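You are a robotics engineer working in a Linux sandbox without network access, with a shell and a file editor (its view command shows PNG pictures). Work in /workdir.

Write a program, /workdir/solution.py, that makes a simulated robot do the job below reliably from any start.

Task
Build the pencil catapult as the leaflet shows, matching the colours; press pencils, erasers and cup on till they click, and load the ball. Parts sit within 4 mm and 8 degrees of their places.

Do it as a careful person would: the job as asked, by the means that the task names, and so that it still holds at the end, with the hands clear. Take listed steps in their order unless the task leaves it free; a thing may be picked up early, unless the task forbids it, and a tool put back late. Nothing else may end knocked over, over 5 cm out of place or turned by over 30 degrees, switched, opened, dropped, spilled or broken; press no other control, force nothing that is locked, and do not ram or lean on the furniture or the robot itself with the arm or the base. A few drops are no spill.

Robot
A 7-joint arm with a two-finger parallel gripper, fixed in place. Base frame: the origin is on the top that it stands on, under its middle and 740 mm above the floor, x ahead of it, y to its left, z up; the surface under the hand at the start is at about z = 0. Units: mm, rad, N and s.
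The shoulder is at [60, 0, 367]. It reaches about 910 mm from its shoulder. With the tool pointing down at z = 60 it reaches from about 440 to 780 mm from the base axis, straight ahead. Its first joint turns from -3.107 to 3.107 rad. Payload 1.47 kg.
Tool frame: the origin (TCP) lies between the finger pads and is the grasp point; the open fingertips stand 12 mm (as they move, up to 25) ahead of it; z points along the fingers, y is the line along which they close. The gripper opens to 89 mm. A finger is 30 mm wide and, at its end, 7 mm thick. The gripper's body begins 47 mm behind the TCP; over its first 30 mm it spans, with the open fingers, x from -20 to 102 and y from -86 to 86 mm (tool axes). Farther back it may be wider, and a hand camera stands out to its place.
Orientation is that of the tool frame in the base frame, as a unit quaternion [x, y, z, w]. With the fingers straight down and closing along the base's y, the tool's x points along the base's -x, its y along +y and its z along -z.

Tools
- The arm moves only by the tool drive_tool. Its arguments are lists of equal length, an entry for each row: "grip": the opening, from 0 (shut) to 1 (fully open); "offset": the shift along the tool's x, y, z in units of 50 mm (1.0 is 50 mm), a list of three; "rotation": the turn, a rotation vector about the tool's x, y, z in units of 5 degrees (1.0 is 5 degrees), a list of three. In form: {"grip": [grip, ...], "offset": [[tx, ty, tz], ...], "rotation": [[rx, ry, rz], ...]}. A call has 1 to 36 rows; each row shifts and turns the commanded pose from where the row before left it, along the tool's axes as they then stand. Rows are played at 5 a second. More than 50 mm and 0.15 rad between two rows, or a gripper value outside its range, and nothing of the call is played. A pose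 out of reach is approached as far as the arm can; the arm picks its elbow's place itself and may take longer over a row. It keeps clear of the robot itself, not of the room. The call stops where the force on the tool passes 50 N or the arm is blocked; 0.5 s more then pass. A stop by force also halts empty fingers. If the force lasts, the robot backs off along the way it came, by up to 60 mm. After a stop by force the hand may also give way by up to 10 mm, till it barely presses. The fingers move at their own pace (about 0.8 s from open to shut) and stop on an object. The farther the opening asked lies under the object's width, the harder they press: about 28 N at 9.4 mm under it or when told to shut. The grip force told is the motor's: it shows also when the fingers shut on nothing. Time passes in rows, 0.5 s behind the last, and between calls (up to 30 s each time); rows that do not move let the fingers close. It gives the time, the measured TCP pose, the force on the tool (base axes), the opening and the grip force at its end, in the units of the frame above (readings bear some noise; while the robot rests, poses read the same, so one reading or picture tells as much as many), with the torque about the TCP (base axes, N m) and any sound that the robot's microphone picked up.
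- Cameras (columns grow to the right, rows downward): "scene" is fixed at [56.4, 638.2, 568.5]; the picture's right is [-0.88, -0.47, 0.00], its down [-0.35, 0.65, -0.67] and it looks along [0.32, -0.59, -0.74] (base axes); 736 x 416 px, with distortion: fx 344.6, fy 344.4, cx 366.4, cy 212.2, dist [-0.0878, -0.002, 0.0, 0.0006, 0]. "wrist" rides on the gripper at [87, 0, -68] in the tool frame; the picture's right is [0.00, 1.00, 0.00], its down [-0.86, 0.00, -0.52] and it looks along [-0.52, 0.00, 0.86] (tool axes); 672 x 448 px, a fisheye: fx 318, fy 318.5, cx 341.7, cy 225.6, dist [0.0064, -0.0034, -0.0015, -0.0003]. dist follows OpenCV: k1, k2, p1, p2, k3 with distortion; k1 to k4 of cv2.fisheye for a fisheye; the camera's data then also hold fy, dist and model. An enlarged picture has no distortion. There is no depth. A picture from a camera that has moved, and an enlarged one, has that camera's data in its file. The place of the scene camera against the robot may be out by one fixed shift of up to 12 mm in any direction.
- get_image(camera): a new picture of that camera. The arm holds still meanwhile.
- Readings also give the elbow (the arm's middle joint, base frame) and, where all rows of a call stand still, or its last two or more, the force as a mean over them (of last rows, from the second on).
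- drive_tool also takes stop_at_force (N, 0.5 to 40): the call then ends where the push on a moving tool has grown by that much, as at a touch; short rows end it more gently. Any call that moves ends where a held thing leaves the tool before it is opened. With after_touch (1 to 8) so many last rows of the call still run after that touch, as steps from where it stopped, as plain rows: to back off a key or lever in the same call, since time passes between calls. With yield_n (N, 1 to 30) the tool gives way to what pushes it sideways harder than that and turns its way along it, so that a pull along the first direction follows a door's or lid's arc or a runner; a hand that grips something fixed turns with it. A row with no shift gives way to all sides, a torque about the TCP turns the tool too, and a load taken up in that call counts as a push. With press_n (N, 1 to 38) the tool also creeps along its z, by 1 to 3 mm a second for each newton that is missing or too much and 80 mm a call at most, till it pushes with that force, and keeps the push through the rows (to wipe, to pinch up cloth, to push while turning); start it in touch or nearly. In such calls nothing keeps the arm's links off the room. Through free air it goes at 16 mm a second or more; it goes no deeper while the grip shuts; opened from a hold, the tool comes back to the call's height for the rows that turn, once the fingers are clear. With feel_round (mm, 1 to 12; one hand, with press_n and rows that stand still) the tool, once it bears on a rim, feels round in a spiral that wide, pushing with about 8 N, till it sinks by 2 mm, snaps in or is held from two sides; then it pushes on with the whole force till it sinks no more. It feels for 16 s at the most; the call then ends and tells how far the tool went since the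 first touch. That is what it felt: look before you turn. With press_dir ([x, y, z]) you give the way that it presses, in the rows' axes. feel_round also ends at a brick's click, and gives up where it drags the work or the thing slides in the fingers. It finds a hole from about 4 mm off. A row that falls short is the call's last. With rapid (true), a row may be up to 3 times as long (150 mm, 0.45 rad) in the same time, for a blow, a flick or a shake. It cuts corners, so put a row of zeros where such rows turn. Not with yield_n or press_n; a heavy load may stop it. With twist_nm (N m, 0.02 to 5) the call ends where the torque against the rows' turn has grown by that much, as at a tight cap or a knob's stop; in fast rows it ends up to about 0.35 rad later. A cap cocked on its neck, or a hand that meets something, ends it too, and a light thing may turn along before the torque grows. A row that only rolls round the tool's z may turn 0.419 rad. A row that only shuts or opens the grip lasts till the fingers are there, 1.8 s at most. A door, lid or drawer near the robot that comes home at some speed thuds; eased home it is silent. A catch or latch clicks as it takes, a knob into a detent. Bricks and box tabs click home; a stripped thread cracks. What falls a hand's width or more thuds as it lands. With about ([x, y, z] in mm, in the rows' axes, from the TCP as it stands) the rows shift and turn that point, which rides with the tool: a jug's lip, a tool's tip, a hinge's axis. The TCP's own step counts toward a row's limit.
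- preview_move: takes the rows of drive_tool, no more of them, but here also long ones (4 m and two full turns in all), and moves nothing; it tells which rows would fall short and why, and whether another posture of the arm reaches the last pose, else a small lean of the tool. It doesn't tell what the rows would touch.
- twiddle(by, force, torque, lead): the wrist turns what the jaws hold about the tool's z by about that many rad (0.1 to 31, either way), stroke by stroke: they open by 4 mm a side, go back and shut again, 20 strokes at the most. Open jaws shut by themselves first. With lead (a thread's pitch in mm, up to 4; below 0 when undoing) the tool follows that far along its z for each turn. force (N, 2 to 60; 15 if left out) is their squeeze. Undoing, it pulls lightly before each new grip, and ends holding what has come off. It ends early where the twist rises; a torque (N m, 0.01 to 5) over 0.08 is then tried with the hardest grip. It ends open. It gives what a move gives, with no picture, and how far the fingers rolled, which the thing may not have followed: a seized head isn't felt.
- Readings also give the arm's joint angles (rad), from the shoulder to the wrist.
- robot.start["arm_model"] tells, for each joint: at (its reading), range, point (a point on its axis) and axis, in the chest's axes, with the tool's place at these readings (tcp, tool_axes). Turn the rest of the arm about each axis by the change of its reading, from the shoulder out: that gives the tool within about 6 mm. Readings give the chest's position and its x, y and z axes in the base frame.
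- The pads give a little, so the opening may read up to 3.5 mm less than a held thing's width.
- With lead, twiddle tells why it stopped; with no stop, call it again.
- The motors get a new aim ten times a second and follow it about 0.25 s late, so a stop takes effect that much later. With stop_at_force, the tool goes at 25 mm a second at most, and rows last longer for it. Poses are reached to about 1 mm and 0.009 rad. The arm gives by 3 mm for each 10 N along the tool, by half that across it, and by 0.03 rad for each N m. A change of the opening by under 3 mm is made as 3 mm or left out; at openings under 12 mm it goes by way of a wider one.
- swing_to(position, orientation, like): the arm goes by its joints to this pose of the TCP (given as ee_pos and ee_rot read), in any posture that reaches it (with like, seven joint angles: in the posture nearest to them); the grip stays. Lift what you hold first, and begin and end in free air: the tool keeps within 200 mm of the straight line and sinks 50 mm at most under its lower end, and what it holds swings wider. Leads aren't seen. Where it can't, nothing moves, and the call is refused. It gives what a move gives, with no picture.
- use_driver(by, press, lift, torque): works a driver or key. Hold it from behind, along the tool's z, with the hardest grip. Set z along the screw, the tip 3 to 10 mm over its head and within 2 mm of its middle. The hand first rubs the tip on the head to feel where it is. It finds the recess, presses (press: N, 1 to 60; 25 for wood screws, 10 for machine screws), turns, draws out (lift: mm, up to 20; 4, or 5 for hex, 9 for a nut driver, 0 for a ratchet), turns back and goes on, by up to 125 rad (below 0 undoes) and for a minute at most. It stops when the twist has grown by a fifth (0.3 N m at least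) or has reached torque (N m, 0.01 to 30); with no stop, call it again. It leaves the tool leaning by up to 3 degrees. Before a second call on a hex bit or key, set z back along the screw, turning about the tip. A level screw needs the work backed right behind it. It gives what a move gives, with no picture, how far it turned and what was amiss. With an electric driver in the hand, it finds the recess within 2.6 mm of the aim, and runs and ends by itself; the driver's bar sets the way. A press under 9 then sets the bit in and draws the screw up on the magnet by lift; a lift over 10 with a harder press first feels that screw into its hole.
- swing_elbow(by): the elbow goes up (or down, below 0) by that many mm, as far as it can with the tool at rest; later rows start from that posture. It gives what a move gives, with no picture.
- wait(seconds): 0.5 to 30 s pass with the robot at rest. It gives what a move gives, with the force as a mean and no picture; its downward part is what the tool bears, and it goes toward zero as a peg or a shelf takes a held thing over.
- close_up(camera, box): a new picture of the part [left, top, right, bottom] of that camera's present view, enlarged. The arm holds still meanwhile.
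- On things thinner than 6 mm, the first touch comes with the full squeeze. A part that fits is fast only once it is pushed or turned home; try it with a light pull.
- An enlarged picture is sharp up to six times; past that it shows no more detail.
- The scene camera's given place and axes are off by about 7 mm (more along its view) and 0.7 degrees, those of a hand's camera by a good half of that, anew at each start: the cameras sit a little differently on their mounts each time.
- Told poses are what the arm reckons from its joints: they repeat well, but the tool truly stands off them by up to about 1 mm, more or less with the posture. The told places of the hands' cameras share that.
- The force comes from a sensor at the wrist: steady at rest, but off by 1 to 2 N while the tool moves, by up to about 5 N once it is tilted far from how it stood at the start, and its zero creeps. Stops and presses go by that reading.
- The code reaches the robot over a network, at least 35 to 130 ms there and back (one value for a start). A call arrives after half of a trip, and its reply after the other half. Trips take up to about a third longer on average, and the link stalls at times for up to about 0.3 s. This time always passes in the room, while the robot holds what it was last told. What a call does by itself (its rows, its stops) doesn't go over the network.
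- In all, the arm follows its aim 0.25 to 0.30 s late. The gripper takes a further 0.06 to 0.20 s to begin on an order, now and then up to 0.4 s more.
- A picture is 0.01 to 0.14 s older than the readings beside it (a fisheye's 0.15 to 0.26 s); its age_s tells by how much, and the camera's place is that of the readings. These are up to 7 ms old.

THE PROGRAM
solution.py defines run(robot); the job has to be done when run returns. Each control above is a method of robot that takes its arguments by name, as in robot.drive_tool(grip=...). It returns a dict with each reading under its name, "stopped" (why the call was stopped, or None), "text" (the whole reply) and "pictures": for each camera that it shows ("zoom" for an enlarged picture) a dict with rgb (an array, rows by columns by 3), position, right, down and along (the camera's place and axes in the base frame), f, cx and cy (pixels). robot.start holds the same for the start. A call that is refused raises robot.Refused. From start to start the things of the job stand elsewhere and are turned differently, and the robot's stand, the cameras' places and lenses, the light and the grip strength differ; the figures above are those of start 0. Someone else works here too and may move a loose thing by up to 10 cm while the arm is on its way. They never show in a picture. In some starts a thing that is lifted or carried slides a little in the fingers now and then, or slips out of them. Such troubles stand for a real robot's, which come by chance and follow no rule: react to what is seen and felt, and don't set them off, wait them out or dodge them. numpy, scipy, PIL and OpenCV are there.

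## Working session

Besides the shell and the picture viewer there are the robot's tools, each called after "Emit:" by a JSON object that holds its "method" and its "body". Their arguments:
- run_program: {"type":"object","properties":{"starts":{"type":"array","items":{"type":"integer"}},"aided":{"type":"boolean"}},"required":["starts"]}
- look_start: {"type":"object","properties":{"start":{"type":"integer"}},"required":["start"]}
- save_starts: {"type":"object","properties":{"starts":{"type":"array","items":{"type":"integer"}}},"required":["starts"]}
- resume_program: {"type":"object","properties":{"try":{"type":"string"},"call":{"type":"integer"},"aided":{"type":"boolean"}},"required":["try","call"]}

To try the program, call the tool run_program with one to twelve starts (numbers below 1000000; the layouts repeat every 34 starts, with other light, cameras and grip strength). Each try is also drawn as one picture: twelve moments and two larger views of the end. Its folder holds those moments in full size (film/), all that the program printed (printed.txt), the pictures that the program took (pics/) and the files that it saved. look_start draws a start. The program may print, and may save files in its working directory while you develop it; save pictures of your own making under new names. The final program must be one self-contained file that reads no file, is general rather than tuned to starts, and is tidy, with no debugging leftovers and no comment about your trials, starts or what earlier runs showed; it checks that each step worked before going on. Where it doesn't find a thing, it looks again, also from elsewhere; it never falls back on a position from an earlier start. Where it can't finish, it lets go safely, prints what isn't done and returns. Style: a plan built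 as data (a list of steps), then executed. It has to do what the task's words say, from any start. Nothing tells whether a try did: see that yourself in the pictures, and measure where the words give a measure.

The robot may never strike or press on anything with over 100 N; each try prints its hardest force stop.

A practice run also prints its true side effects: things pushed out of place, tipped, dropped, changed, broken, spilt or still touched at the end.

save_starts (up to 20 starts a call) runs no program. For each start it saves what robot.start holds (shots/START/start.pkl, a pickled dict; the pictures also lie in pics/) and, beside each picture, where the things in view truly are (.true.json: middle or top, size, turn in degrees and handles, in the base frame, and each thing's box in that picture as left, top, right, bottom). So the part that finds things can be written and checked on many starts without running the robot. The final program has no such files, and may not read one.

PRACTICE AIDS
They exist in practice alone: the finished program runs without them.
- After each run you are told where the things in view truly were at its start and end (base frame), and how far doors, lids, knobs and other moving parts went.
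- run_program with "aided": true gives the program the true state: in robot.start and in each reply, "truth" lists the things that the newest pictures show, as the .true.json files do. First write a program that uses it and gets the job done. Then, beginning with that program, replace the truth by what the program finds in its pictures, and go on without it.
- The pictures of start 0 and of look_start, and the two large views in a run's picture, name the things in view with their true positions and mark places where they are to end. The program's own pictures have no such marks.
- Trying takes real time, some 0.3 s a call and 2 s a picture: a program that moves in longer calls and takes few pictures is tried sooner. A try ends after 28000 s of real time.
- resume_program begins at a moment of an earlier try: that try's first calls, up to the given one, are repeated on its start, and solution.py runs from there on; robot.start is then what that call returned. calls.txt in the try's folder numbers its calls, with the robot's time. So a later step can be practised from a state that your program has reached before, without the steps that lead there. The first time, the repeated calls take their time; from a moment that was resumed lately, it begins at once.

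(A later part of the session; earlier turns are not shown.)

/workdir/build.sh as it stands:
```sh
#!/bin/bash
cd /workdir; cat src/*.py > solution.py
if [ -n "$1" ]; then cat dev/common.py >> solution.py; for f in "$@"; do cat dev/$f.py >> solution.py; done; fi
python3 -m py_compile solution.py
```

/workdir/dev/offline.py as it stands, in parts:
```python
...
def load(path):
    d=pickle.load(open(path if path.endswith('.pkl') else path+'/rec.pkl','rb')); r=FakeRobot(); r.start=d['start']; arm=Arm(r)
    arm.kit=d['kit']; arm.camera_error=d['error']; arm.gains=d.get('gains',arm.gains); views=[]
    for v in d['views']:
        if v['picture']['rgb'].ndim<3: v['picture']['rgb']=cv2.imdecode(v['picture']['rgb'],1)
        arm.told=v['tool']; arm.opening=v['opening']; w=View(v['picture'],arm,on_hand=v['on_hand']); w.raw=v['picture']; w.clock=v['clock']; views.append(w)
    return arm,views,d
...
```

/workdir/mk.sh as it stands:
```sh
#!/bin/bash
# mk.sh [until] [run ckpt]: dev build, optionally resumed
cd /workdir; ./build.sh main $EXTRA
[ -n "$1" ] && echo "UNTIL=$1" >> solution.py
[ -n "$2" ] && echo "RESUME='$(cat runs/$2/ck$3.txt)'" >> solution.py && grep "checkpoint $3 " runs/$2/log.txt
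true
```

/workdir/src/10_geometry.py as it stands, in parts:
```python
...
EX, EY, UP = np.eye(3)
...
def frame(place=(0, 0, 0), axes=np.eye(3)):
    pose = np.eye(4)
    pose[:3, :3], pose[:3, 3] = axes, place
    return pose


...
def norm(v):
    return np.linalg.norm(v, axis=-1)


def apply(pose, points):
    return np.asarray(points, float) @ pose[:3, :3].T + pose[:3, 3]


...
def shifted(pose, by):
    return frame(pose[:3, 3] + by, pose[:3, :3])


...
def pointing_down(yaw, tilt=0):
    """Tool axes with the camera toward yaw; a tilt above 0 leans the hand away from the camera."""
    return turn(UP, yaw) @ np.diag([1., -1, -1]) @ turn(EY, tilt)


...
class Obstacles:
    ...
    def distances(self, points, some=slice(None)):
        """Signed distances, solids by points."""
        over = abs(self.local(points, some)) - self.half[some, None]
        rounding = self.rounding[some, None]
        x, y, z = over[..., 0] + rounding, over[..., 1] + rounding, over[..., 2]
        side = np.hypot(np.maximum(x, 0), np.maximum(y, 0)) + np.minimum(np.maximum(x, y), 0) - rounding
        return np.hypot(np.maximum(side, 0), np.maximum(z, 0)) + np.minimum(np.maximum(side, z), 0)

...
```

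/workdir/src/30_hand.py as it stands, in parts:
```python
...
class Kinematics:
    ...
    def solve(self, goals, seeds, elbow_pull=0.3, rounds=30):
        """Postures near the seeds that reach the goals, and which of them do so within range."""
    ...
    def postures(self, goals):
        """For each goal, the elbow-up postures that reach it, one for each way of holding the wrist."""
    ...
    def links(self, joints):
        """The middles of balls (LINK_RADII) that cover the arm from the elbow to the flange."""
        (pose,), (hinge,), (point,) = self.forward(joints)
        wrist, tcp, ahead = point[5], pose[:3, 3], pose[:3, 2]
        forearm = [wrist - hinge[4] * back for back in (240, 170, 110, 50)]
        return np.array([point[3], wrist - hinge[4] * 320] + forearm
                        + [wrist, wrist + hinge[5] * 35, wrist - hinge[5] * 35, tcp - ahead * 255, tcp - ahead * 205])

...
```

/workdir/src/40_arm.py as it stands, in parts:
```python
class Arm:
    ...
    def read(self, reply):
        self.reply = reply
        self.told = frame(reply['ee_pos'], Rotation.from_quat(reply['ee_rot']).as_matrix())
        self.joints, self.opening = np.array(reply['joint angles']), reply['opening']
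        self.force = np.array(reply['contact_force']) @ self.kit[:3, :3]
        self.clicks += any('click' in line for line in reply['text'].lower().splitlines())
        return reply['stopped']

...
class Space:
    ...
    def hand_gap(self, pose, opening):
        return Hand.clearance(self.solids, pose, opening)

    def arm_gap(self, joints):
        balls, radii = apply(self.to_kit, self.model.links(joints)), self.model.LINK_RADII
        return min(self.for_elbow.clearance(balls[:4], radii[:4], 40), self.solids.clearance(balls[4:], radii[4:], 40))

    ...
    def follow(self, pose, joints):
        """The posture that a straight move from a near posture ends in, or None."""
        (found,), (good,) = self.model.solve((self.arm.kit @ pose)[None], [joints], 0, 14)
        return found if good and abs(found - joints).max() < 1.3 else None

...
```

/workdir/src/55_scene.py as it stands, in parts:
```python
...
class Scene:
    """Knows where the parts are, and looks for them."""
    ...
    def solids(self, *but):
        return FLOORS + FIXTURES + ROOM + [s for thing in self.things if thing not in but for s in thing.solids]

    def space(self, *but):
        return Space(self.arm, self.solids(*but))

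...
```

View /workdir/start0/pics/000_scene.png

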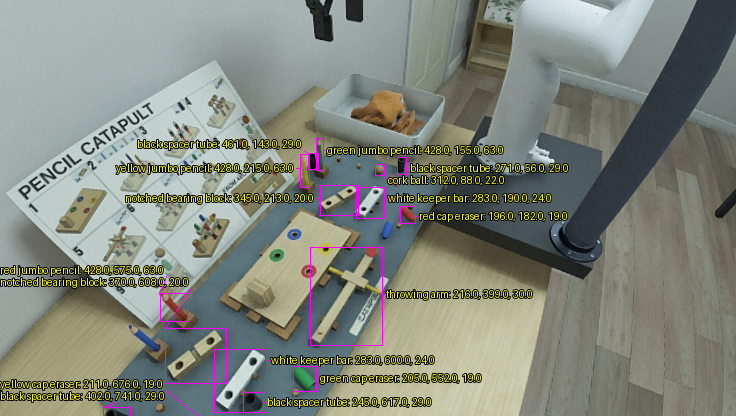

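```bash
cd /workdir && cat > tmp/why2.py <<'E'
__name__='x'
exec(open('/workdir/dev/plantest.py').read())
arm,views,d=load(sys.argv[1]); scene=Scene(arm)
for t,p in zip(scene.things,d['things']): t.pose=p
tgt=np.array(eval(sys.argv[2]))
th=min(scene.things,key=lambda t:norm(apply(arm.kit,t.place)[:2]-tgt)); print(th.shape.name,th.place)
sp=scene.space(th)
for yaw in range(0,360,30):
  for tilt in (0,):
    tool=frame(th.place+[0,0,22],pointing_down(yaw,tilt))
    qs=arm.model.postures([arm.kit@tool])[0]
    for q in qs[:4]:
        low=sp.follow(tool,q); high=None if low is None else sp.follow(shifted(tool,60*UP),low)
        balls=apply(sp.to_kit,arm.model.links(q)); g=(sp.solids.distances(balls)-arm.model.LINK_RADII)
        print(yaw,tilt,q,'hand',round(sp.hand_gap(tool,30),1),'arm',round(sp.arm_gap(q),1),'high',None if high is None else round(sp.arm_gap(high),1), np.unravel_index(g[:,4:].argmin(),g[:,4:].shape),len(sp.solids.solids))
E
python3 tmp/why2.py runs/011_start0 273,58; python3 dev/plantest.py runs/011_start0 runs/011_start1
```

```text
tube [ -62.35 -336.84   29.41]
0 0 [ 0.56  0.22  0.05  2.92  1.37 -0.01 -0.77] hand -3.8 arm 40 high None (np.int64(70), np.int64(4)) 72
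0 0 [-0.03  0.22 -0.05  2.92 -1.37 -0.01  1.29] hand -3.8 arm 40 high None (np.int64(70), np.int64(3)) 72
30 0 [ 0.56  0.22  0.05  2.92  1.37 -0.01 -1.3 ] hand -4.8 arm 40 high None (np.int64(70), np.int64(4)) 72
30 0 [-0.03  0.22 -0.05  2.92 -1.37 -0.01  0.77] hand -4.8 arm 40 high None (np.int64(70), np.int64(3)) 72
60 0 [ 0.56  0.22  0.05  2.92  1.37 -0.01 -1.82] hand 4.9 arm 40 high None (np.int64(70), np.int64(4)) 72
60 0 [-0.03  0.22 -0.05  2.92 -1.37 -0.01  0.24] hand 4.9 arm 40 high None (np.int64(70), np.int64(3)) 72
90 0 [ 0.56  0.22  0.05  2.92  1.37 -0.01 -2.34] hand 5.4 arm 40 high None (np.int64(70), np.int64(4)) 72
90 0 [-0.03  0.22 -0.05  2.92 -1.37 -0.01 -0.28] hand 5.4 arm 40 high None (np.int64(70), np.int64(3)) 72
120 0 [ 0.18  0.21  0.35  3.    0.93 -0.09 -2.51] hand 5.0 arm 24.4 high None (np.int64(70), np.int64(4)) 72
120 0 [-0.03  0.22 -0.05  2.92 -1.37 -0.01 -0.8 ] hand 5.0 arm 40 high None (np.int64(70), np.int64(3)) 72
150 0 [-0.03  0.22 -0.05  2.92 -1.37 -0.01 -1.33] hand 2.2 arm 40 high None (np.int64(70), np.int64(3)) 72
180 0 [ 0.37  0.18 -0.26  3.05 -0.5  -0.1  -2.54] hand -3.8 arm 21.0 high None (np.int64(70), np.int64(3)) 72
180 0 [ 0.59  0.22  0.02  2.92  1.39 -0.01  2.36] hand -3.8 arm 40 high None (np.int64(70), np.int64(4)) 72
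180 0 [-0.03  0.22 -0.05  2.92 -1.37 -0.01 -1.85] hand -3.8 arm 40 high None (np.int64(70), np.int64(3)) 72
180 0 [ 0.37  0.18 -0.26  3.05 -0.5  -0.1  -2.54] hand -3.8 arm 21.1 high None (np.int64(70), np.int64(3)) 72
210 0 [ 0.16  0.18  0.26  3.05  0.49 -0.1   2.54] hand -4.8 arm 21.1 high None (np.int64(70), np.int64(4)) 72
210 0 [ 0.56  0.22  0.05  2.92  1.37 -0.01  1.84] hand -4.8 arm 40 high None (np.int64(70), np.int64(4)) 72
210 0 [-0.06  0.22 -0.02  2.92 -1.39 -0.01 -2.37] hand -4.8 arm 40 high None (np.int64(70), np.int64(3)) 72
210 0 [ 0.16  0.18  0.26  3.05  0.49 -0.1   2.54] hand -4.8 arm 21.1 high None (np.int64(70), np.int64(4)) 72
240 0 [ 0.56  0.22  0.05  2.92  1.37 -0.01  1.32] hand 4.9 arm 40 high None (np.int64(70), np.int64(4)) 72
270 0 [ 0.56  0.22  0.05  2.92  1.37 -0.01  0.8 ] hand 5.4 arm 40 high None (np.int64(70), np.int64(4)) 72
270 0 [ 0.35  0.21 -0.35  3.   -0.94 -0.09  2.51] hand 5.4 arm 24.5 high None (np.int64(70), np.int64(3)) 72
300 0 [ 0.56  0.22  0.05  2.92  1.37 -0.01  0.27] hand 5.0 arm 40 high None (np.int64(70), np.int64(4)) 72
300 0 [-0.03  0.22 -0.05  2.92 -1.37 -0.01  2.34] hand 5.0 arm 40 high None (np.int64(70), np.int64(3)) 72
330 0 [ 0.56  0.22  0.05  2.92  1.37 -0.01 -0.25] hand 2.2 arm 40 high None (np.int64(70), np.int64(4)) 72
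330 0 [-0.03  0.22 -0.05  2.92 -1.37 -0.01  1.81] hand 2.2 arm 40 high None (np.int64(70), np.int64(3)) 72
011_start0 bpen 15/15 0.5s | gpen 1/0 0.6s | ypen 0/0 0.6s | rpen 1/0 0.5s | ttub 30/30 2.4s | ttub 31/30 0.8s | 
   **tube NONE at [ -62. -337.   29.] base [273.  58.  30.] axis [-0.04 -0.06  1.  ] 1.2s
 | ttub 28/30 1.2s | 
   **block NONE at [  11. -181.   20.] base [345. 214.  20.] axis [ 0.01 -0.    1.  ] 0.4s
 | 
   **block NONE at [  11. -181.   20.] base [345. 214.  20.] axis [-0.01 -0.   -1.  ] 0.0s
 | tarm 15/15 0.1s | kkee 0/0 0.4s | kkee 2/0 0.2s | bera 60/30 0.5s | 
   **green eraser NONE at [-128.  157.   19.] base [204. 551.  19.] axis [ 0.96 -0.26 -0.  ] 0.9s
 | yera 60/30 0.5s | 
   **red eraser NONE at [-137. -213.   19.] base [197. 181.  19.] axis [-0.87  0.49 -0.  ] 0.8s
 | 
   **cup NONE at [-34. 334.  21.] base [296. 729.  21.] axis [-0.01 -0.   -1.  ] 0.1s
 | bbal 15/15 1.6s
011_start1 bpen 15/15 0.6s | gpen 0/0 0.6s | ypen 0/0 0.5s | rpen 0/0 0.5s | 
   **tube NONE at [  41. -315.   29.] base [323.  80.  29.] axis [-0.  0.  1.] 1.2s
 | ttub 30/30 1.9s | ttub 15/15 1.5s | ttub 30/30 2.3s | 
   **block NONE at [  25. -205.   20.] base [307. 190.  20.] axis [-0.  0.  1.] 0.3s
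 | 
   **block NONE at [  25. -205.   20.] base [307. 190.  20.] axis [ 0. -0. -1.] 0.0s
 | tarm 15/15 0.1s | kkee 15/15 0.3s | kkee 0/0 0.1s | bera 15/75 0.5s | gera 62/30 0.5s | yera 15/75 0.5s | rera 15/75 0.4s | 
   **cup NONE at [-103.  191.   21.] base [179. 586.  21.] axis [-0.  0. -1.] 0.1s
 | bbal 30/30 1.3s
```

```bash
cd /workdir && cat > tmp/why2.py <<'E'
__name__='x'
exec(open('/workdir/dev/plantest.py').read())
arm,views,d=load(sys.argv[1]); scene=Scene(arm)
for t,p in zip(scene.things,d['things']): t.pose=p
tgt=np.array(eval(sys.argv[2]))
th=min(scene.things,key=lambda t:norm(apply(arm.kit,t.place)[:2]-tgt)); print(th.shape.name,th.place)
sp=scene.space(th)
for yaw in (0,60,90,180,270):
  for tilt in (-30,-15,0,15,30):
    tool=frame(th.place+[0,0,22],pointing_down(yaw,tilt))
    qs=arm.model.postures([arm.kit@tool])[0]
    for q in qs[:2]:
        low=sp.follow(tool,q)
        G=(arm.kit@shifted(tool,60*UP))[None]
        h,ok=arm.model.solve(G,[q],0,14); h2,ok2=arm.model.solve(G,[q],0,60)
        print(yaw,tilt,q,'hand',round(sp.hand_gap(tool,30),1),'arm',round(sp.arm_gap(q),1),low is not None,h[0],ok,ok2)
print(arm.model.range, arm.model.point, arm.model.axis, arm.model.at)
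E
python3 tmp/why2.py runs/011_start0 273,58
```

```text
tube [ -62.35 -336.84   29.41]
0 -30 [0.2  0.32 0.   2.65 0.15 0.69 0.05] hand -12.8 arm 40 True [ 0.2   0.09 -0.01  2.68  0.12  0.89  0.08] [ True] [ True]
0 -30 [ 0.21  0.32 -0.01  2.65  0.15  0.69  0.05] hand -12.8 arm 40 True [ 0.22  0.09 -0.03  2.68  0.12  0.89  0.08] [ True] [ True]
0 -15 [0.25 0.19 0.   2.88 0.19 0.34 0.06] hand -6.9 arm 40 True [ 0.29 -0.12 -0.07  2.9   0.08  0.61  0.14] [ True] [ True]
0 -15 [ 0.26  0.19 -0.    2.88  0.19  0.34  0.06] hand -6.9 arm 40 True [ 0.3  -0.12 -0.08  2.9   0.08  0.61  0.15] [ True] [ True]
0 0 [ 0.56  0.22  0.05  2.92  1.37 -0.01 -0.77] hand -3.8 arm 40 True [ 0.35 -0.28 -0.12  3.12 -0.12  0.3   0.33] [False] [False]
0 0 [-0.03  0.22 -0.05  2.92 -1.37 -0.01  1.29] hand -3.8 arm 40 True [ 0.18 -0.28  0.13  3.12  0.12  0.3   0.19] [False] [False]
0 15 [-0.41  0.23  0.48  2.86 -2.58  0.23  2.62] hand -3.8 arm 40 True [-0.58 -0.13  0.62  2.92 -2.38 -0.09  2.44] [ True] [ True]
0 30 [ 1.11  0.21 -0.61  2.99 -2.86  0.5  -2.89] hand -2.8 arm -11.6 True [ 0.75 -0.36 -0.77  3.15 -2.47  0.35 -3.91] [False] [False]
60 -30 [ 0.46  0.3  -0.01  2.71 -0.49  0.64 -0.13] hand 5.8 arm 40 True [ 0.43  0.04  0.05  2.75 -0.37  0.84 -0.25] [ True] [ True]
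60 -30 [ 0.46  0.3  -0.01  2.71 -0.49  0.64 -0.13] hand 5.8 arm 40 True [ 0.44  0.04  0.05  2.75 -0.37  0.84 -0.25] [ True] [ True]
60 -15 [ 0.29  0.18 -0.01  2.89 -0.62  0.31 -0.16] hand 5.9 arm 40 True [ 0.18 -0.15  0.2   2.95 -0.25  0.56 -0.45] [ True] [ True]
60 -15 [ 0.27  0.18  0.    2.89 -0.63  0.32 -0.16] hand 5.9 arm 40 True [ 0.16 -0.15  0.22  2.95 -0.25  0.56 -0.45] [ True] [ True]
60 0 [ 0.56  0.22  0.05  2.92  1.37 -0.01 -1.82] hand 4.9 arm 40 True [ 0.35 -0.28 -0.12  3.12 -0.12  0.3  -0.72] [False] [False]
60 0 [-0.03  0.22 -0.05  2.92 -1.37 -0.01  0.24] hand 4.9 arm 40 True [ 0.18 -0.28  0.13  3.12  0.12  0.3  -0.86] [False] [False]
60 15 [ 0.7   0.2  -0.32  2.89  2.14  0.26 -2.79] hand -3.2 arm 40 True [ 0.57 -0.3  -0.21  3.17  1.02  0.12 -1.7 ] [False] [False]
60 15 [ 0.7   0.2  -0.32  2.89  2.14  0.26 -2.79] hand -3.2 arm 40 True [ 0.57 -0.3  -0.21  3.17  1.02  0.12 -1.7 ] [False] [False]
90 -30 [ 0.53  0.26 -0.01  2.8  -0.93  0.57 -0.15] hand 5.5 arm 40 True [ 0.5  -0.05  0.08  2.87 -0.67  0.74 -0.4 ] [ True] [ True]
90 -30 [ 0.52  0.26  0.01  2.8  -0.94  0.57 -0.14] hand 5.5 arm 40 True [ 0.49 -0.05  0.1   2.87 -0.67  0.74 -0.4 ] [ True] [ True]
90 -15 [ 0.26  0.18 -0.01  2.9  -1.11  0.28 -0.22] hand 5.4 arm 40 True [ 0.25 -0.21  0.15  3.02 -0.48  0.47 -0.74] [ True] [ True]
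90 -15 [ 0.23  0.18  0.02  2.9  -1.12  0.29 -0.22] hand 5.4 arm 40 True [ 0.22 -0.21  0.18  3.02 -0.47  0.47 -0.75] [ True] [ True]
90 0 [ 0.56  0.22  0.05  2.92  1.37 -0.01 -2.34] hand 5.4 arm 40 True [ 0.35 -0.28 -0.12  3.12 -0.12  0.3  -1.24] [False] [False]
90 0 [-0.03  0.22 -0.05  2.92 -1.37 -0.01 -0.28] hand 5.4 arm 40 True [ 0.18 -0.28  0.13  3.12  0.12  0.3  -1.39] [False] [False]
90 15 [ 0.36  0.18 -0.04  2.9   1.64  0.26 -2.89] hand 5.5 arm 40 True [ 0.27 -0.26 -0.07  3.1   0.77  0.34 -2.11] [False] [False]
90 15 [ 0.36  0.18 -0.04  2.9   1.64  0.26 -2.89] hand 5.5 arm 40 True [ 0.28 -0.27 -0.07  3.1   0.77  0.34 -2.11] [False] [False]
90 30 [-0.57  0.6  -0.02  2.71 -1.88 -0.46 -0.32] hand -2.7 arm 40 True [-0.37  0.36 -0.16  2.71 -2.15 -0.61  0.06] [ True] [ True]
180 -30 [ 0.21  0.16  0.13  3.01 -2.79  0.56 -0.02] hand -2.8 arm -11.6 True [ 0.14 -0.25  0.12  3.07 -2.67  0.22 -0.23] [False] [False]
180 -30 [ 0.29  0.16  0.06  3.01 -2.8   0.55  0.  ] hand -2.8 arm -11.6 True [ 0.19 -0.25  0.04  3.08 -2.65  0.22 -0.27] [False] [False]
180 -15 [-0.15  0.22  0.28  2.84 -2.67  0.19 -0.37] hand -3.8 arm 40 True [-0.5  -0.14  0.51  2.94 -2.28 -0.09 -0.85] [ True] [ True]
180 0 [ 0.37  0.18 -0.26  3.05 -0.5  -0.1  -2.54] hand -3.8 arm 21.0 True [ 0.38 -0.28 -0.17  3.12 -0.16  0.3  -2.78] [False] [False]
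180 0 [ 0.59  0.22  0.02  2.92  1.39 -0.01  2.36] hand -3.8 arm 40 True [ 0.34 -0.28 -0.12  3.12 -0.11  0.3   3.47] [False] [False]
180 15 [-0.54  0.25  0.63  2.87 -0.37  0.35 -2.69] hand -6.9 arm 40 True [-0.84 -0.25  1.18  2.88  0.5   0.68 -3.29] [False] [False]
180 15 [-0.54  0.25  0.63  2.87 -0.36  0.35 -2.7 ] hand -6.9 arm 40 True [-0.84 -0.25  1.17  2.88  0.49  0.68 -3.29] [False] [False]
180 30 [-0.59  0.43  0.67  2.65 -0.33  0.71 -2.73] hand -12.8 arm 40 True [-0.76  0.15  0.92  2.68 -0.04  0.89 -2.93] [ True] [ True]
180 30 [ 1.08  0.48 -0.77  2.62  0.65  0.83  2.81] hand -12.8 arm 40 True [ 1.28  0.19 -1.05  2.67  0.33  0.93  3.06] [False] [False]
270 -30 [-0.01  0.22  0.01  2.88  1.49  0.52  0.09] hand -2.7 arm 40 True [-0.02 -0.16 -0.04  3.02  1.06  0.6   0.53] [ True] [ True]
270 -30 [-0.    0.22  0.    2.88  1.49  0.53  0.09] hand -2.7 arm 40 True [-0.01 -0.17 -0.04  3.02  1.06  0.6   0.53] [ True] [ True]
270 -15 [0.32 0.18 0.01 2.9  1.64 0.25 0.25] hand -11.6 arm 40 True [ 0.24 -0.26 -0.03  3.1   0.8   0.35  1.02] [False] [False]
270 -15 [0.32 0.18 0.   2.9  1.64 0.25 0.25] hand -11.6 arm 40 True [ 0.24 -0.26 -0.03  3.1   0.79  0.35  1.02] [False] [False]
270 0 [ 0.56  0.22  0.05  2.92  1.37 -0.01  0.8 ] hand 5.4 arm 40 True [ 0.34 -0.28 -0.12  3.12 -0.12  0.3   1.9 ] [False] [False]
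270 0 [ 0.35  0.21 -0.35  3.   -0.94 -0.09  2.51] hand 5.4 arm 24.5 True [ 0.29 -0.28 -0.03  3.12 -0.03  0.3   1.85] [False] [False]
270 15 [ 0.67  0.18 -0.39  2.92 -0.98  0.22  2.83] hand 5.4 arm 40 True [ 0.56 -0.2  -0.21  3.01 -0.62  0.51  2.5 ] [ True] [ True]
270 15 [ 0.58  0.18 -0.31  2.92 -1.02  0.23  2.85] hand 5.4 arm 40 True [ 0.48 -0.2  -0.12  3.01 -0.59  0.5   2.48] [ True] [ True]
270 30 [ 1.15  0.29 -0.56  2.83 -0.68  0.45  2.82] hand 5.5 arm 40 True [ 1.19 -0.05 -0.62  2.87 -0.71  0.76  2.77] [ True] [ True]
270 30 [ 1.06  0.28 -0.49  2.82 -0.73  0.47  2.85] hand 5.5 arm 40 True [ 1.08 -0.05 -0.51  2.87 -0.7   0.75  2.77] [ True] [ True]
[[-3.05  3.05]
 [-2.02  2.06]
 [-3.05  3.05]
 [-0.05  3.16]
 [-3.05  3.05]
 [-1.66  3.11]
 [-3.05  3.05]] [[  59.8    0.1  366.9]
 [  59.8    0.1  366.9]
 [   8.  -165.9  602.8]
 [  50.4 -145.8  626.2]
 [ 321.    76.4  599.4]
 [ 321.    76.4  599.4]
 [ 375.2  129.7  502.4]] [[ 0.    0.    1.  ]
 [-0.95  0.3   0.  ]
 [-0.18 -0.57  0.8 ]
 [-0.56  0.73  0.39]
 [ 0.68  0.67 -0.28]
 [-0.7   0.71 -0.  ]
 [ 0.   -0.   -1.  ]] [ 1.27 -0.64 -0.72  2.38 -0.42  1.29 -2.36]
```

```bash
cd /workdir && ./mk.sh 2 && echo ok
```

```text
ok
```

Emit:
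{"method": "run_program", "body": {"starts": [1]}}

```text
start 1: the program ran to its end; ended at 147 s after 111 calls; force stops 0; side effects: none; picture: runs/012_start1/film.png
truly, at the start (base frame, mm): black spacer tube middle [268.0, 711.0, 29.0], turned -116.0 degrees; black spacer tube middle [324.0, 80.0, 29.0], turned 150.0 degrees; black spacer tube middle [373.0, 60.0, 29.0], turned -113.0 degrees; black spacer tube middle [290.0, 755.0, 18.0], turned -36.0 degrees; notched bearing block middle [384.0, 345.0, 20.0], turned 103.0 degrees; white keeper bar middle [233.0, 600.0, 24.0], turned -90.0 degrees; notched bearing block middle [308.0, 190.0, 20.0], turned -90.0 degrees; white keeper bar middle [233.0, 190.0, 24.0], turned -90.0 degrees; throwing arm middle [166.0, 400.0, 30.0], turned -90.0 degrees; cork ball middle [229.0, 52.0, 22.0], turned -170.0 degrees; red jumbo pencil middle [378.0, 575.0, 63.0], turned -90.0 degrees; red cap eraser middle [210.0, 120.0, 19.0], turned 172.0 degrees; yellow jumbo pencil middle [378.0, 215.0, 63.0], turned -90.0 degrees; yellow cap eraser middle [66.0, 676.0, 8.0], turned 179.0 degrees; green jumbo pencil middle [378.0, 155.0, 63.0], turned -90.0 degrees; green cap eraser middle [116.0, 586.0, 19.0], turned 168.0 degrees
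truly, at the end (base frame, mm): black spacer tube middle [268.0, 711.0, 29.0], turned -116.0 degrees; black spacer tube middle [324.0, 80.0, 29.0], turned 150.0 degrees; black spacer tube middle [373.0, 60.0, 29.0], turned -113.0 degrees; black spacer tube middle [290.0, 755.0, 18.0], turned -36.0 degrees; notched bearing block middle [384.0, 345.0, 20.0], turned 103.0 degrees; white keeper bar middle [233.0, 600.0, 24.0], turned -90.0 degrees; notched bearing block middle [308.0, 190.0, 20.0], turned -90.0 degrees; white keeper bar middle [233.0, 190.0, 24.0], turned -90.0 degrees; throwing arm middle [166.0, 400.0, 30.0], turned -90.0 degrees; cork ball middle [229.0, 52.0, 22.0], turned -170.0 degrees; red jumbo pencil middle [378.0, 575.0, 63.0], turned -90.0 degrees; red cap eraser middle [210.0, 120.0, 19.0], turned 172.0 degrees; yellow jumbo pencil middle [378.0, 215.0, 63.0], turned -90.0 degrees; yellow cap eraser middle [66.0, 676.0, 8.0], turned 179.0 degrees; green jumbo pencil middle [319.0, 399.0, 66.0], turned -13.0 degrees; green cap eraser middle [116.0, 586.0, 19.0], turned 168.0 degrees
```

```bash
cd /workdir && cut -c1-260 runs/012_start1/log.txt | tail -n +10
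```

```text
   swing t=30.9 [ -31.19 -230.04  199.68] q=[ 0.82 -0.22  0.18  2.68 -0.36  1.1   2.61] dq=0.09 err=0.6 op=88.8 
   swing t=33.7 [  15.43 -207.49  178.48] q=[ 1.11 -0.07  0.02  2.72 -0.94  1.    2.56] dq=0.01 err=0.5 op=88.8 
   swing t=37.1 [-22.18 214.95 157.48] q=[ 1.31  0.61  0.09  1.94 -2.06  0.7   2.51] dq=0.07 err=0.7 op=88.8 
   swing t=41.2 [-51.04 256.58 210.18] q=[ 1.33  0.56 -0.02  1.82 -0.45  0.29  0.67] dq=0.02 err=0.4 op=88.8 
   swing t=44.5 [-121.03  262.84  210.08] q=[ 1.42  0.8  -0.01  1.22  0.    1.12  1.76] dq=0.01 err=0.9 op=88.8 
kit [282.07 394.57   0.32] [-1.31  0.45  0.92] [1.02 1.01 1.01] missing []
== checkpoint 0 call 37 t=58.7
## step 2: blue pencil in its socket
  plan blue pencil at [ 94.83 240.16  62.62] axis [-0.01 -0.    1.  ] w=10.4 op=25.4 pick z[-0.07  0.25 -0.97] x[ 0.28 -0.93 -0.26] place z[-0.13 -0.22 -0.97] x[ 0.48  0.84 -0.26] held [14.56  0.   65.2 ] 0.6s
   swing t=60.7 [ 37.63 220.49 193.38] q=[1.07 0.67 0.07 1.54 0.19 0.73 2.28] dq=0.01 err=0.4 op=88.8 
   drive t=62.1 n=1  [ 37.73 220.39 193.28] F=[-0.3  0.  -0.1] op=25.6 g=0.1 ['mean force: [-0.29, -0.04, -0.25]']
   drive t=64.7 n=4  [ 95.85 237.14 158.18] F=[-0.3  0.5  0. ] op=25.6 g=0.1 ['mean force: [-0.11, 0.29, 0.01]']
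  fit#0 measure blue pencil v[12, 14] sup=0.98/0.95 n=88 d=[-0.02  0.7   0.02] [0.53 0.56 0.  ] at [ 94.67 241.44  11.05]
   drive t=65.8 n=1  [ 95.55 238.24 157.88] F=[-0.3 -0.1 -0.3] op=25.6 g=0.1 
   drive t=69.7 n=3 {'stop_at_force': 6} [ 95.45 238.14  77.88] F=[-0.2  0.  -0.1] op=25.6 g=0.1 
   drive t=70.9 n=1  [ 95.45 238.14  77.98] F=[0.  0.1 0. ] op=10.5 g=23.6 ['mean force: [-0.13, 0.01, 0.03]']
   drive t=72.4 n=1 {'stop_at_force': 20} [ 95.55 237.84  99.78] F=[-0.2 -0.1 -0.5] op=10.5 g=24.3 
   drive t=73.4 n=2  [ 95.45 237.54 157.68] F=[-0.2  0.  -0.2] op=10.5 g=23.9 
   swing t=74.4 [ 94.75 237.04 216.98] q=[1.02 0.8  0.05 1.26 0.19 0.9  2.23] dq=0.01 err=1.1 op=10.5 
   swing t=77.8 [ 37.48 -50.31 161.18] q=[ 0.9   0.32  0.03  2.12 -0.04  0.97 -0.08] dq=0.05 err=0.3 op=10.5 
  fit#1 measure_hold blue pencil v[15] sup=0.91/0.91 n=51 d=[ 0.21 -0.37  0.72] [ 0.05 -0.24 -0.01] at [ 35.33 -52.81  93.47]
  fit#2 measure_hold blue pencil v[15] sup=0.92/0.92 n=51 d=[-0.42 -0.37  1.04] [ 0.06  0.41 -0.02] at [ 35.29 -52.89  93.34]
   drive t=80.0 n=2  [ 37.58 -51.41 106.38] F=[-0.1 -0.3 -0.8] op=10.5 g=23.0 
   drive t=80.9 n=1 {'stop_at_force': 6} [ 38.08 -51.21  98.48] F=[-0.3 -0.2 -0.1] op=10.5 g=23.3 
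   drive t=82.1 n=3  [ 37.18 -50.71  96.58] F=[ 0.1 -0.  -0.2] op=10.5 g=23.9 ['mean force: [0.17, -0.09, -0.36]']
   drive t=83.3 n=3  [ 37.18 -50.51  94.58] F=[-0.2 -0.7 -0.3] op=10.5 g=24.1 ['mean force: [-0.13, -0.55, -0.17]']
   drive t=84.5 n=3  [ 37.48 -50.61  94.18] F=[-0.6 -2.2  3.7] op=10.5 g=23.9 ['mean force: [-0.78, -2.13, 3.81]']
   drive t=85.8 n=3  [ 37.28 -50.91  90.68] F=[ 0.2 -0.3 -0.4] op=10.5 g=24.0 ['mean force: [-0.01, -0.65, 0.01]']
   drive t=87.0 n=3  [ 37.28 -51.01  88.48] F=[-0.  -0.3 -0.6] op=10.5 g=24.2 ['mean force: [-0.08, -0.26, -0.63]']
   drive t=88.2 n=3  [ 37.38 -50.91  86.58] F=[-0.  -0.2 -0.3] op=10.5 g=24.2 ['mean force: [-0.12, -0.28, -0.47]']
   drive t=89.5 n=3  [ 37.58 -51.01  85.18] F=[-0.3 -0.2 -0.3] op=10.5 g=23.6 ['mean force: [-0.12, -0.31, -0.37]']
   drive t=90.7 n=3  [ 37.28 -50.91  83.08] F=[-0.2 -0.5 -0.5] op=10.5 g=24.1 ['mean force: [-0.12, -0.33, -0.54]']
   drive t=91.9 n=3  [ 37.38 -51.01  82.28] F=[-0.3 -1.   2.7] op=10.5 g=23.8 ['mean force: [-0.66, -0.98, 2.83]']
   drive t=93.1 n=3  [ 37.68 -50.61  82.18] F=[-1.3 -2.3  6.9] op=10.5 g=24.1 ['mean force: [-1.41, -1.97, 7.13]']
   drive t=94.3 n=3  [ 37.98 -49.91  82.28] F=[-1.4 -2.5 11.1] op=10.5 g=24.1 ['mean force: [-1.48, -2.49, 11.2]']
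   drive t=95.5 n=3  [ 38.48 -49.41  80.88] F=[-1.1 -3.  13.4] op=10.5 g=23.6 ['mean force: [-1.63, -3.12, 13.98]', 'heard: snap']
   drive t=96.7 n=3  [ 38.58 -49.31  80.88] F=[-2.2 -4.1 18.3] op=10.5 g=23.8 ['mean force: [-2.2, -4.32, 18.16]']
   drive t=97.9 n=3  [ 38.78 -49.21  79.88] F=[-3.  -5.1 19.8] op=10.5 g=23.8 ['mean force: [-2.72, -4.9, 19.72]']
   drive t=98.7 n=1  [ 38.58 -49.51  79.88] F=[-0.6 -0.8  0.4] op=10.5 g=23.6 
   drive t=100.2 n=1  [ 38.58 -49.71  80.68] F=[ 0.2 -0.1 -0.5] op=18.1 g=0.1 ['mean force: [0.02, -0.12, -0.48]']
   drive t=102.1 n=6  [ 38.48 -49.21 161.48] F=[ 0.4 -0.2 -0.4] op=18.1 g=0.1 
  fit#3 inspect blue pencil v[16] sup=0.88/0.88 n=47 d=[ 0.21 -0.11 -0.78] [-0.03 -0.04  0.  ] at [ 36.25 -53.13  13.22]
== checkpoint 1 call 74 t=103.3
## step 2: green pencil in its socket
  plan green pencil at [  94.33 -239.92   62.62] axis [-0.   -0.01  1.  ] w=10.4 op=25.4 pick z[ 0.    0.01 -1.  ] x[0.52 0.85 0.01] place z[ 0.  0. -1.] x[-0.71  0.71  0.  ] held [ 0.   -0.   66.75] 0.6s
   swing t=106.2 [ 145.68 -269.81  190.18] q=[ 0.49 -0.04 -0.17  2.52 -0.    0.65 -0.7 ] dq=0.10 err=1.4 op=18.1 
   drive t=108.0 n=1  [ 145.47 -271.31  189.98] F=[-0.5  0.2 -0.3] op=25.2 g=0.0 ['mean force: [-0.24, 0.01, -0.33]']
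   drive t=110.6 n=4  [  94.1  -240.16  155.38] F=[0.  0.  0.2] op=25.2 g=0.0 ['mean force: [-0.06, 0.23, -0.33]']
  fit#4 measure green pencil v[17, 19] sup=0.97/0.95 n=65 d=[ 0.38 -0.52  0.03] [-0.82  0.35  0.  ] at [  94.41 -240.87   11.05]
   drive t=111.7 n=1  [  94.3  -240.06  155.28] F=[-0.5 -0.2 -0.5] op=25.2 g=0.1 
   drive t=115.4 n=2 {'stop_at_force': 6} [  94.4  -240.06   77.68] F=[ 0.1 -0.1 -0.2] op=25.2 g=0.0 
   drive t=116.6 n=1  [  94.6  -239.96   77.88] F=[ 0.3 -0.1  0. ] op=10.5 g=24.0 ['mean force: [0.09, -0.02, -0.22]']
   drive t=118.1 n=1 {'stop_at_force': 20} [  93.9  -240.46   99.48] F=[ 0.1 -0.1 -0.5] op=10.5 g=24.5 
   drive t=119.1 n=2  [  94.1  -239.96  155.88] F=[ 0.1 -0.1 -0.3] op=10.5 g=24.0 
   swing t=120.2 [  94.2  -240.46  216.08] q=[ 0.44 -0.21  0.02  2.61 -0.01  0.75 -0.56] dq=0.00 err=0.4 op=10.5 
   swing t=121.9 [ 35.73   3.4  157.78] q=[ 0.96  0.28  0.04  2.22 -0.02  0.64 -1.35] dq=0.04 err=0.6 op=10.5 
  fit#5 measure_hold green pencil v[20] sup=0.91/0.91 n=39 d=[ 0.21 -0.44  0.7 ] [-0.14 -0.05  0.  ] at [35.65  3.22 91.25]
  fit#6 measure_hold green pencil v[20] sup=0.93/0.93 n=40 d=[-1.89 -0.42  2.41] [-0.14  1.33  0.  ] at [36.25  2.64 89.55]
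   drive t=124.2 n=2  [ 36.83   3.5  106.38] F=[-0.2 -0.1  0.1] op=10.5 g=24.0 
   drive t=125.1 n=1 {'stop_at_force': 6} [36.63  2.8  98.48] F=[ 0.   0.2 -0.1] op=10.5 g=23.6 
   drive t=126.3 n=3  [36.03  3.5  96.88] F=[-0.3 -0.4 -0.4] op=10.5 g=24.0 ['mean force: [-0.15, -0.3, -0.08]']
   drive t=127.5 n=3  [36.03  3.6  94.58] F=[-0.2  0.2  0. ] op=10.5 g=24.2 ['mean force: [-0.22, -0.16, 0.02]']
   drive t=128.7 n=3  [36.63  3.7  93.78] F=[-0.6 -1.   2.9] op=10.5 g=24.2 ['mean force: [-0.3, -0.93, 3.11]']
   drive t=129.9 n=3  [37.13  3.59 93.48] F=[-0.9 -2.   6.3] op=10.5 g=24.0 ['mean force: [-0.94, -2.32, 6.21]']
   drive t=131.1 n=3  [36.23  3.4  88.58] F=[ 0.3 -0.2  0.2] op=10.5 g=24.2 ['mean force: [0.55, -0.17, 0.04]']
   drive t=132.3 n=3  [36.33  3.3  86.18] F=[-0.2 -0.1 -0.1] op=10.5 g=23.7 ['mean force: [-0.23, -0.1, 0.06]']
   drive t=133.5 n=3  [36.23  3.4  84.28] F=[-0.4 -0.3 -0.2] op=10.5 g=24.4 ['mean force: [-0.39, -0.21, -0.14]']
   drive t=134.8 n=3  [36.53  3.3  82.28] F=[-0.2 -0.6 -0.1] op=10.5 g=23.3 ['mean force: [-0.15, -0.39, -0.17]']
   drive t=136.0 n=3  [36.83  3.5  81.88] F=[-0.4 -1.5  3.1] op=10.5 g=23.6 ['mean force: [-0.74, -1.45, 3.18]']
   drive t=137.2 n=3  [37.03  3.79 81.78] F=[-1.4 -2.4  6.1] op=10.5 g=23.9 ['mean force: [-1.57, -2.5, 6.33]']
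   drive t=138.4 n=3  [37.03  3.69 81.88] F=[-1.9 -3.1 10.1] op=10.5 g=24.2 ['mean force: [-1.85, -3.35, 10.08]']
   drive t=139.6 n=3  [37.33  3.79 81.68] F=[-2.6 -4.8 14.6] op=10.5 g=23.5 ['mean force: [-2.67, -4.84, 14.33]']
   drive t=140.8 n=3  [37.03  4.69 79.88] F=[-3.51 -5.9  15.7 ] op=10.5 g=24.1 ['mean force: [-3.54, -5.7, 15.76]']
   drive t=142.1 n=3  [36.33  4.6  77.58] F=[-3.81 -5.6  14.2 ] op=10.5 g=23.6 ['mean force: [-3.82, -5.45, 15.0]', 'heard: snap']
   drive t=142.9 n=1  [36.13  4.4  77.58] F=[-0.5 -1.   0.3] op=10.5 g=23.8 
   drive t=143.9 n=1  [36.13  4.4  77.58] F=[-0.5 -0.4 -0.1] op=18.5 g=0.1 ['mean force: [-0.47, -0.42, -0.15]']
   drive t=145.7 n=6  [ 35.53   4.6  158.38] F=[-0.4 -0.1 -0.3] op=18.5 g=0.1 
  fit#7 inspect green pencil v[21] sup=0.93/0.93 n=36 d=[ 0.42 -0.1  -1.54] [-0.01  0.1   0.  ] at [36.33  2.9  12.46]
== checkpoint 2 call 111 t=146.9
real 102.94184851646423
```

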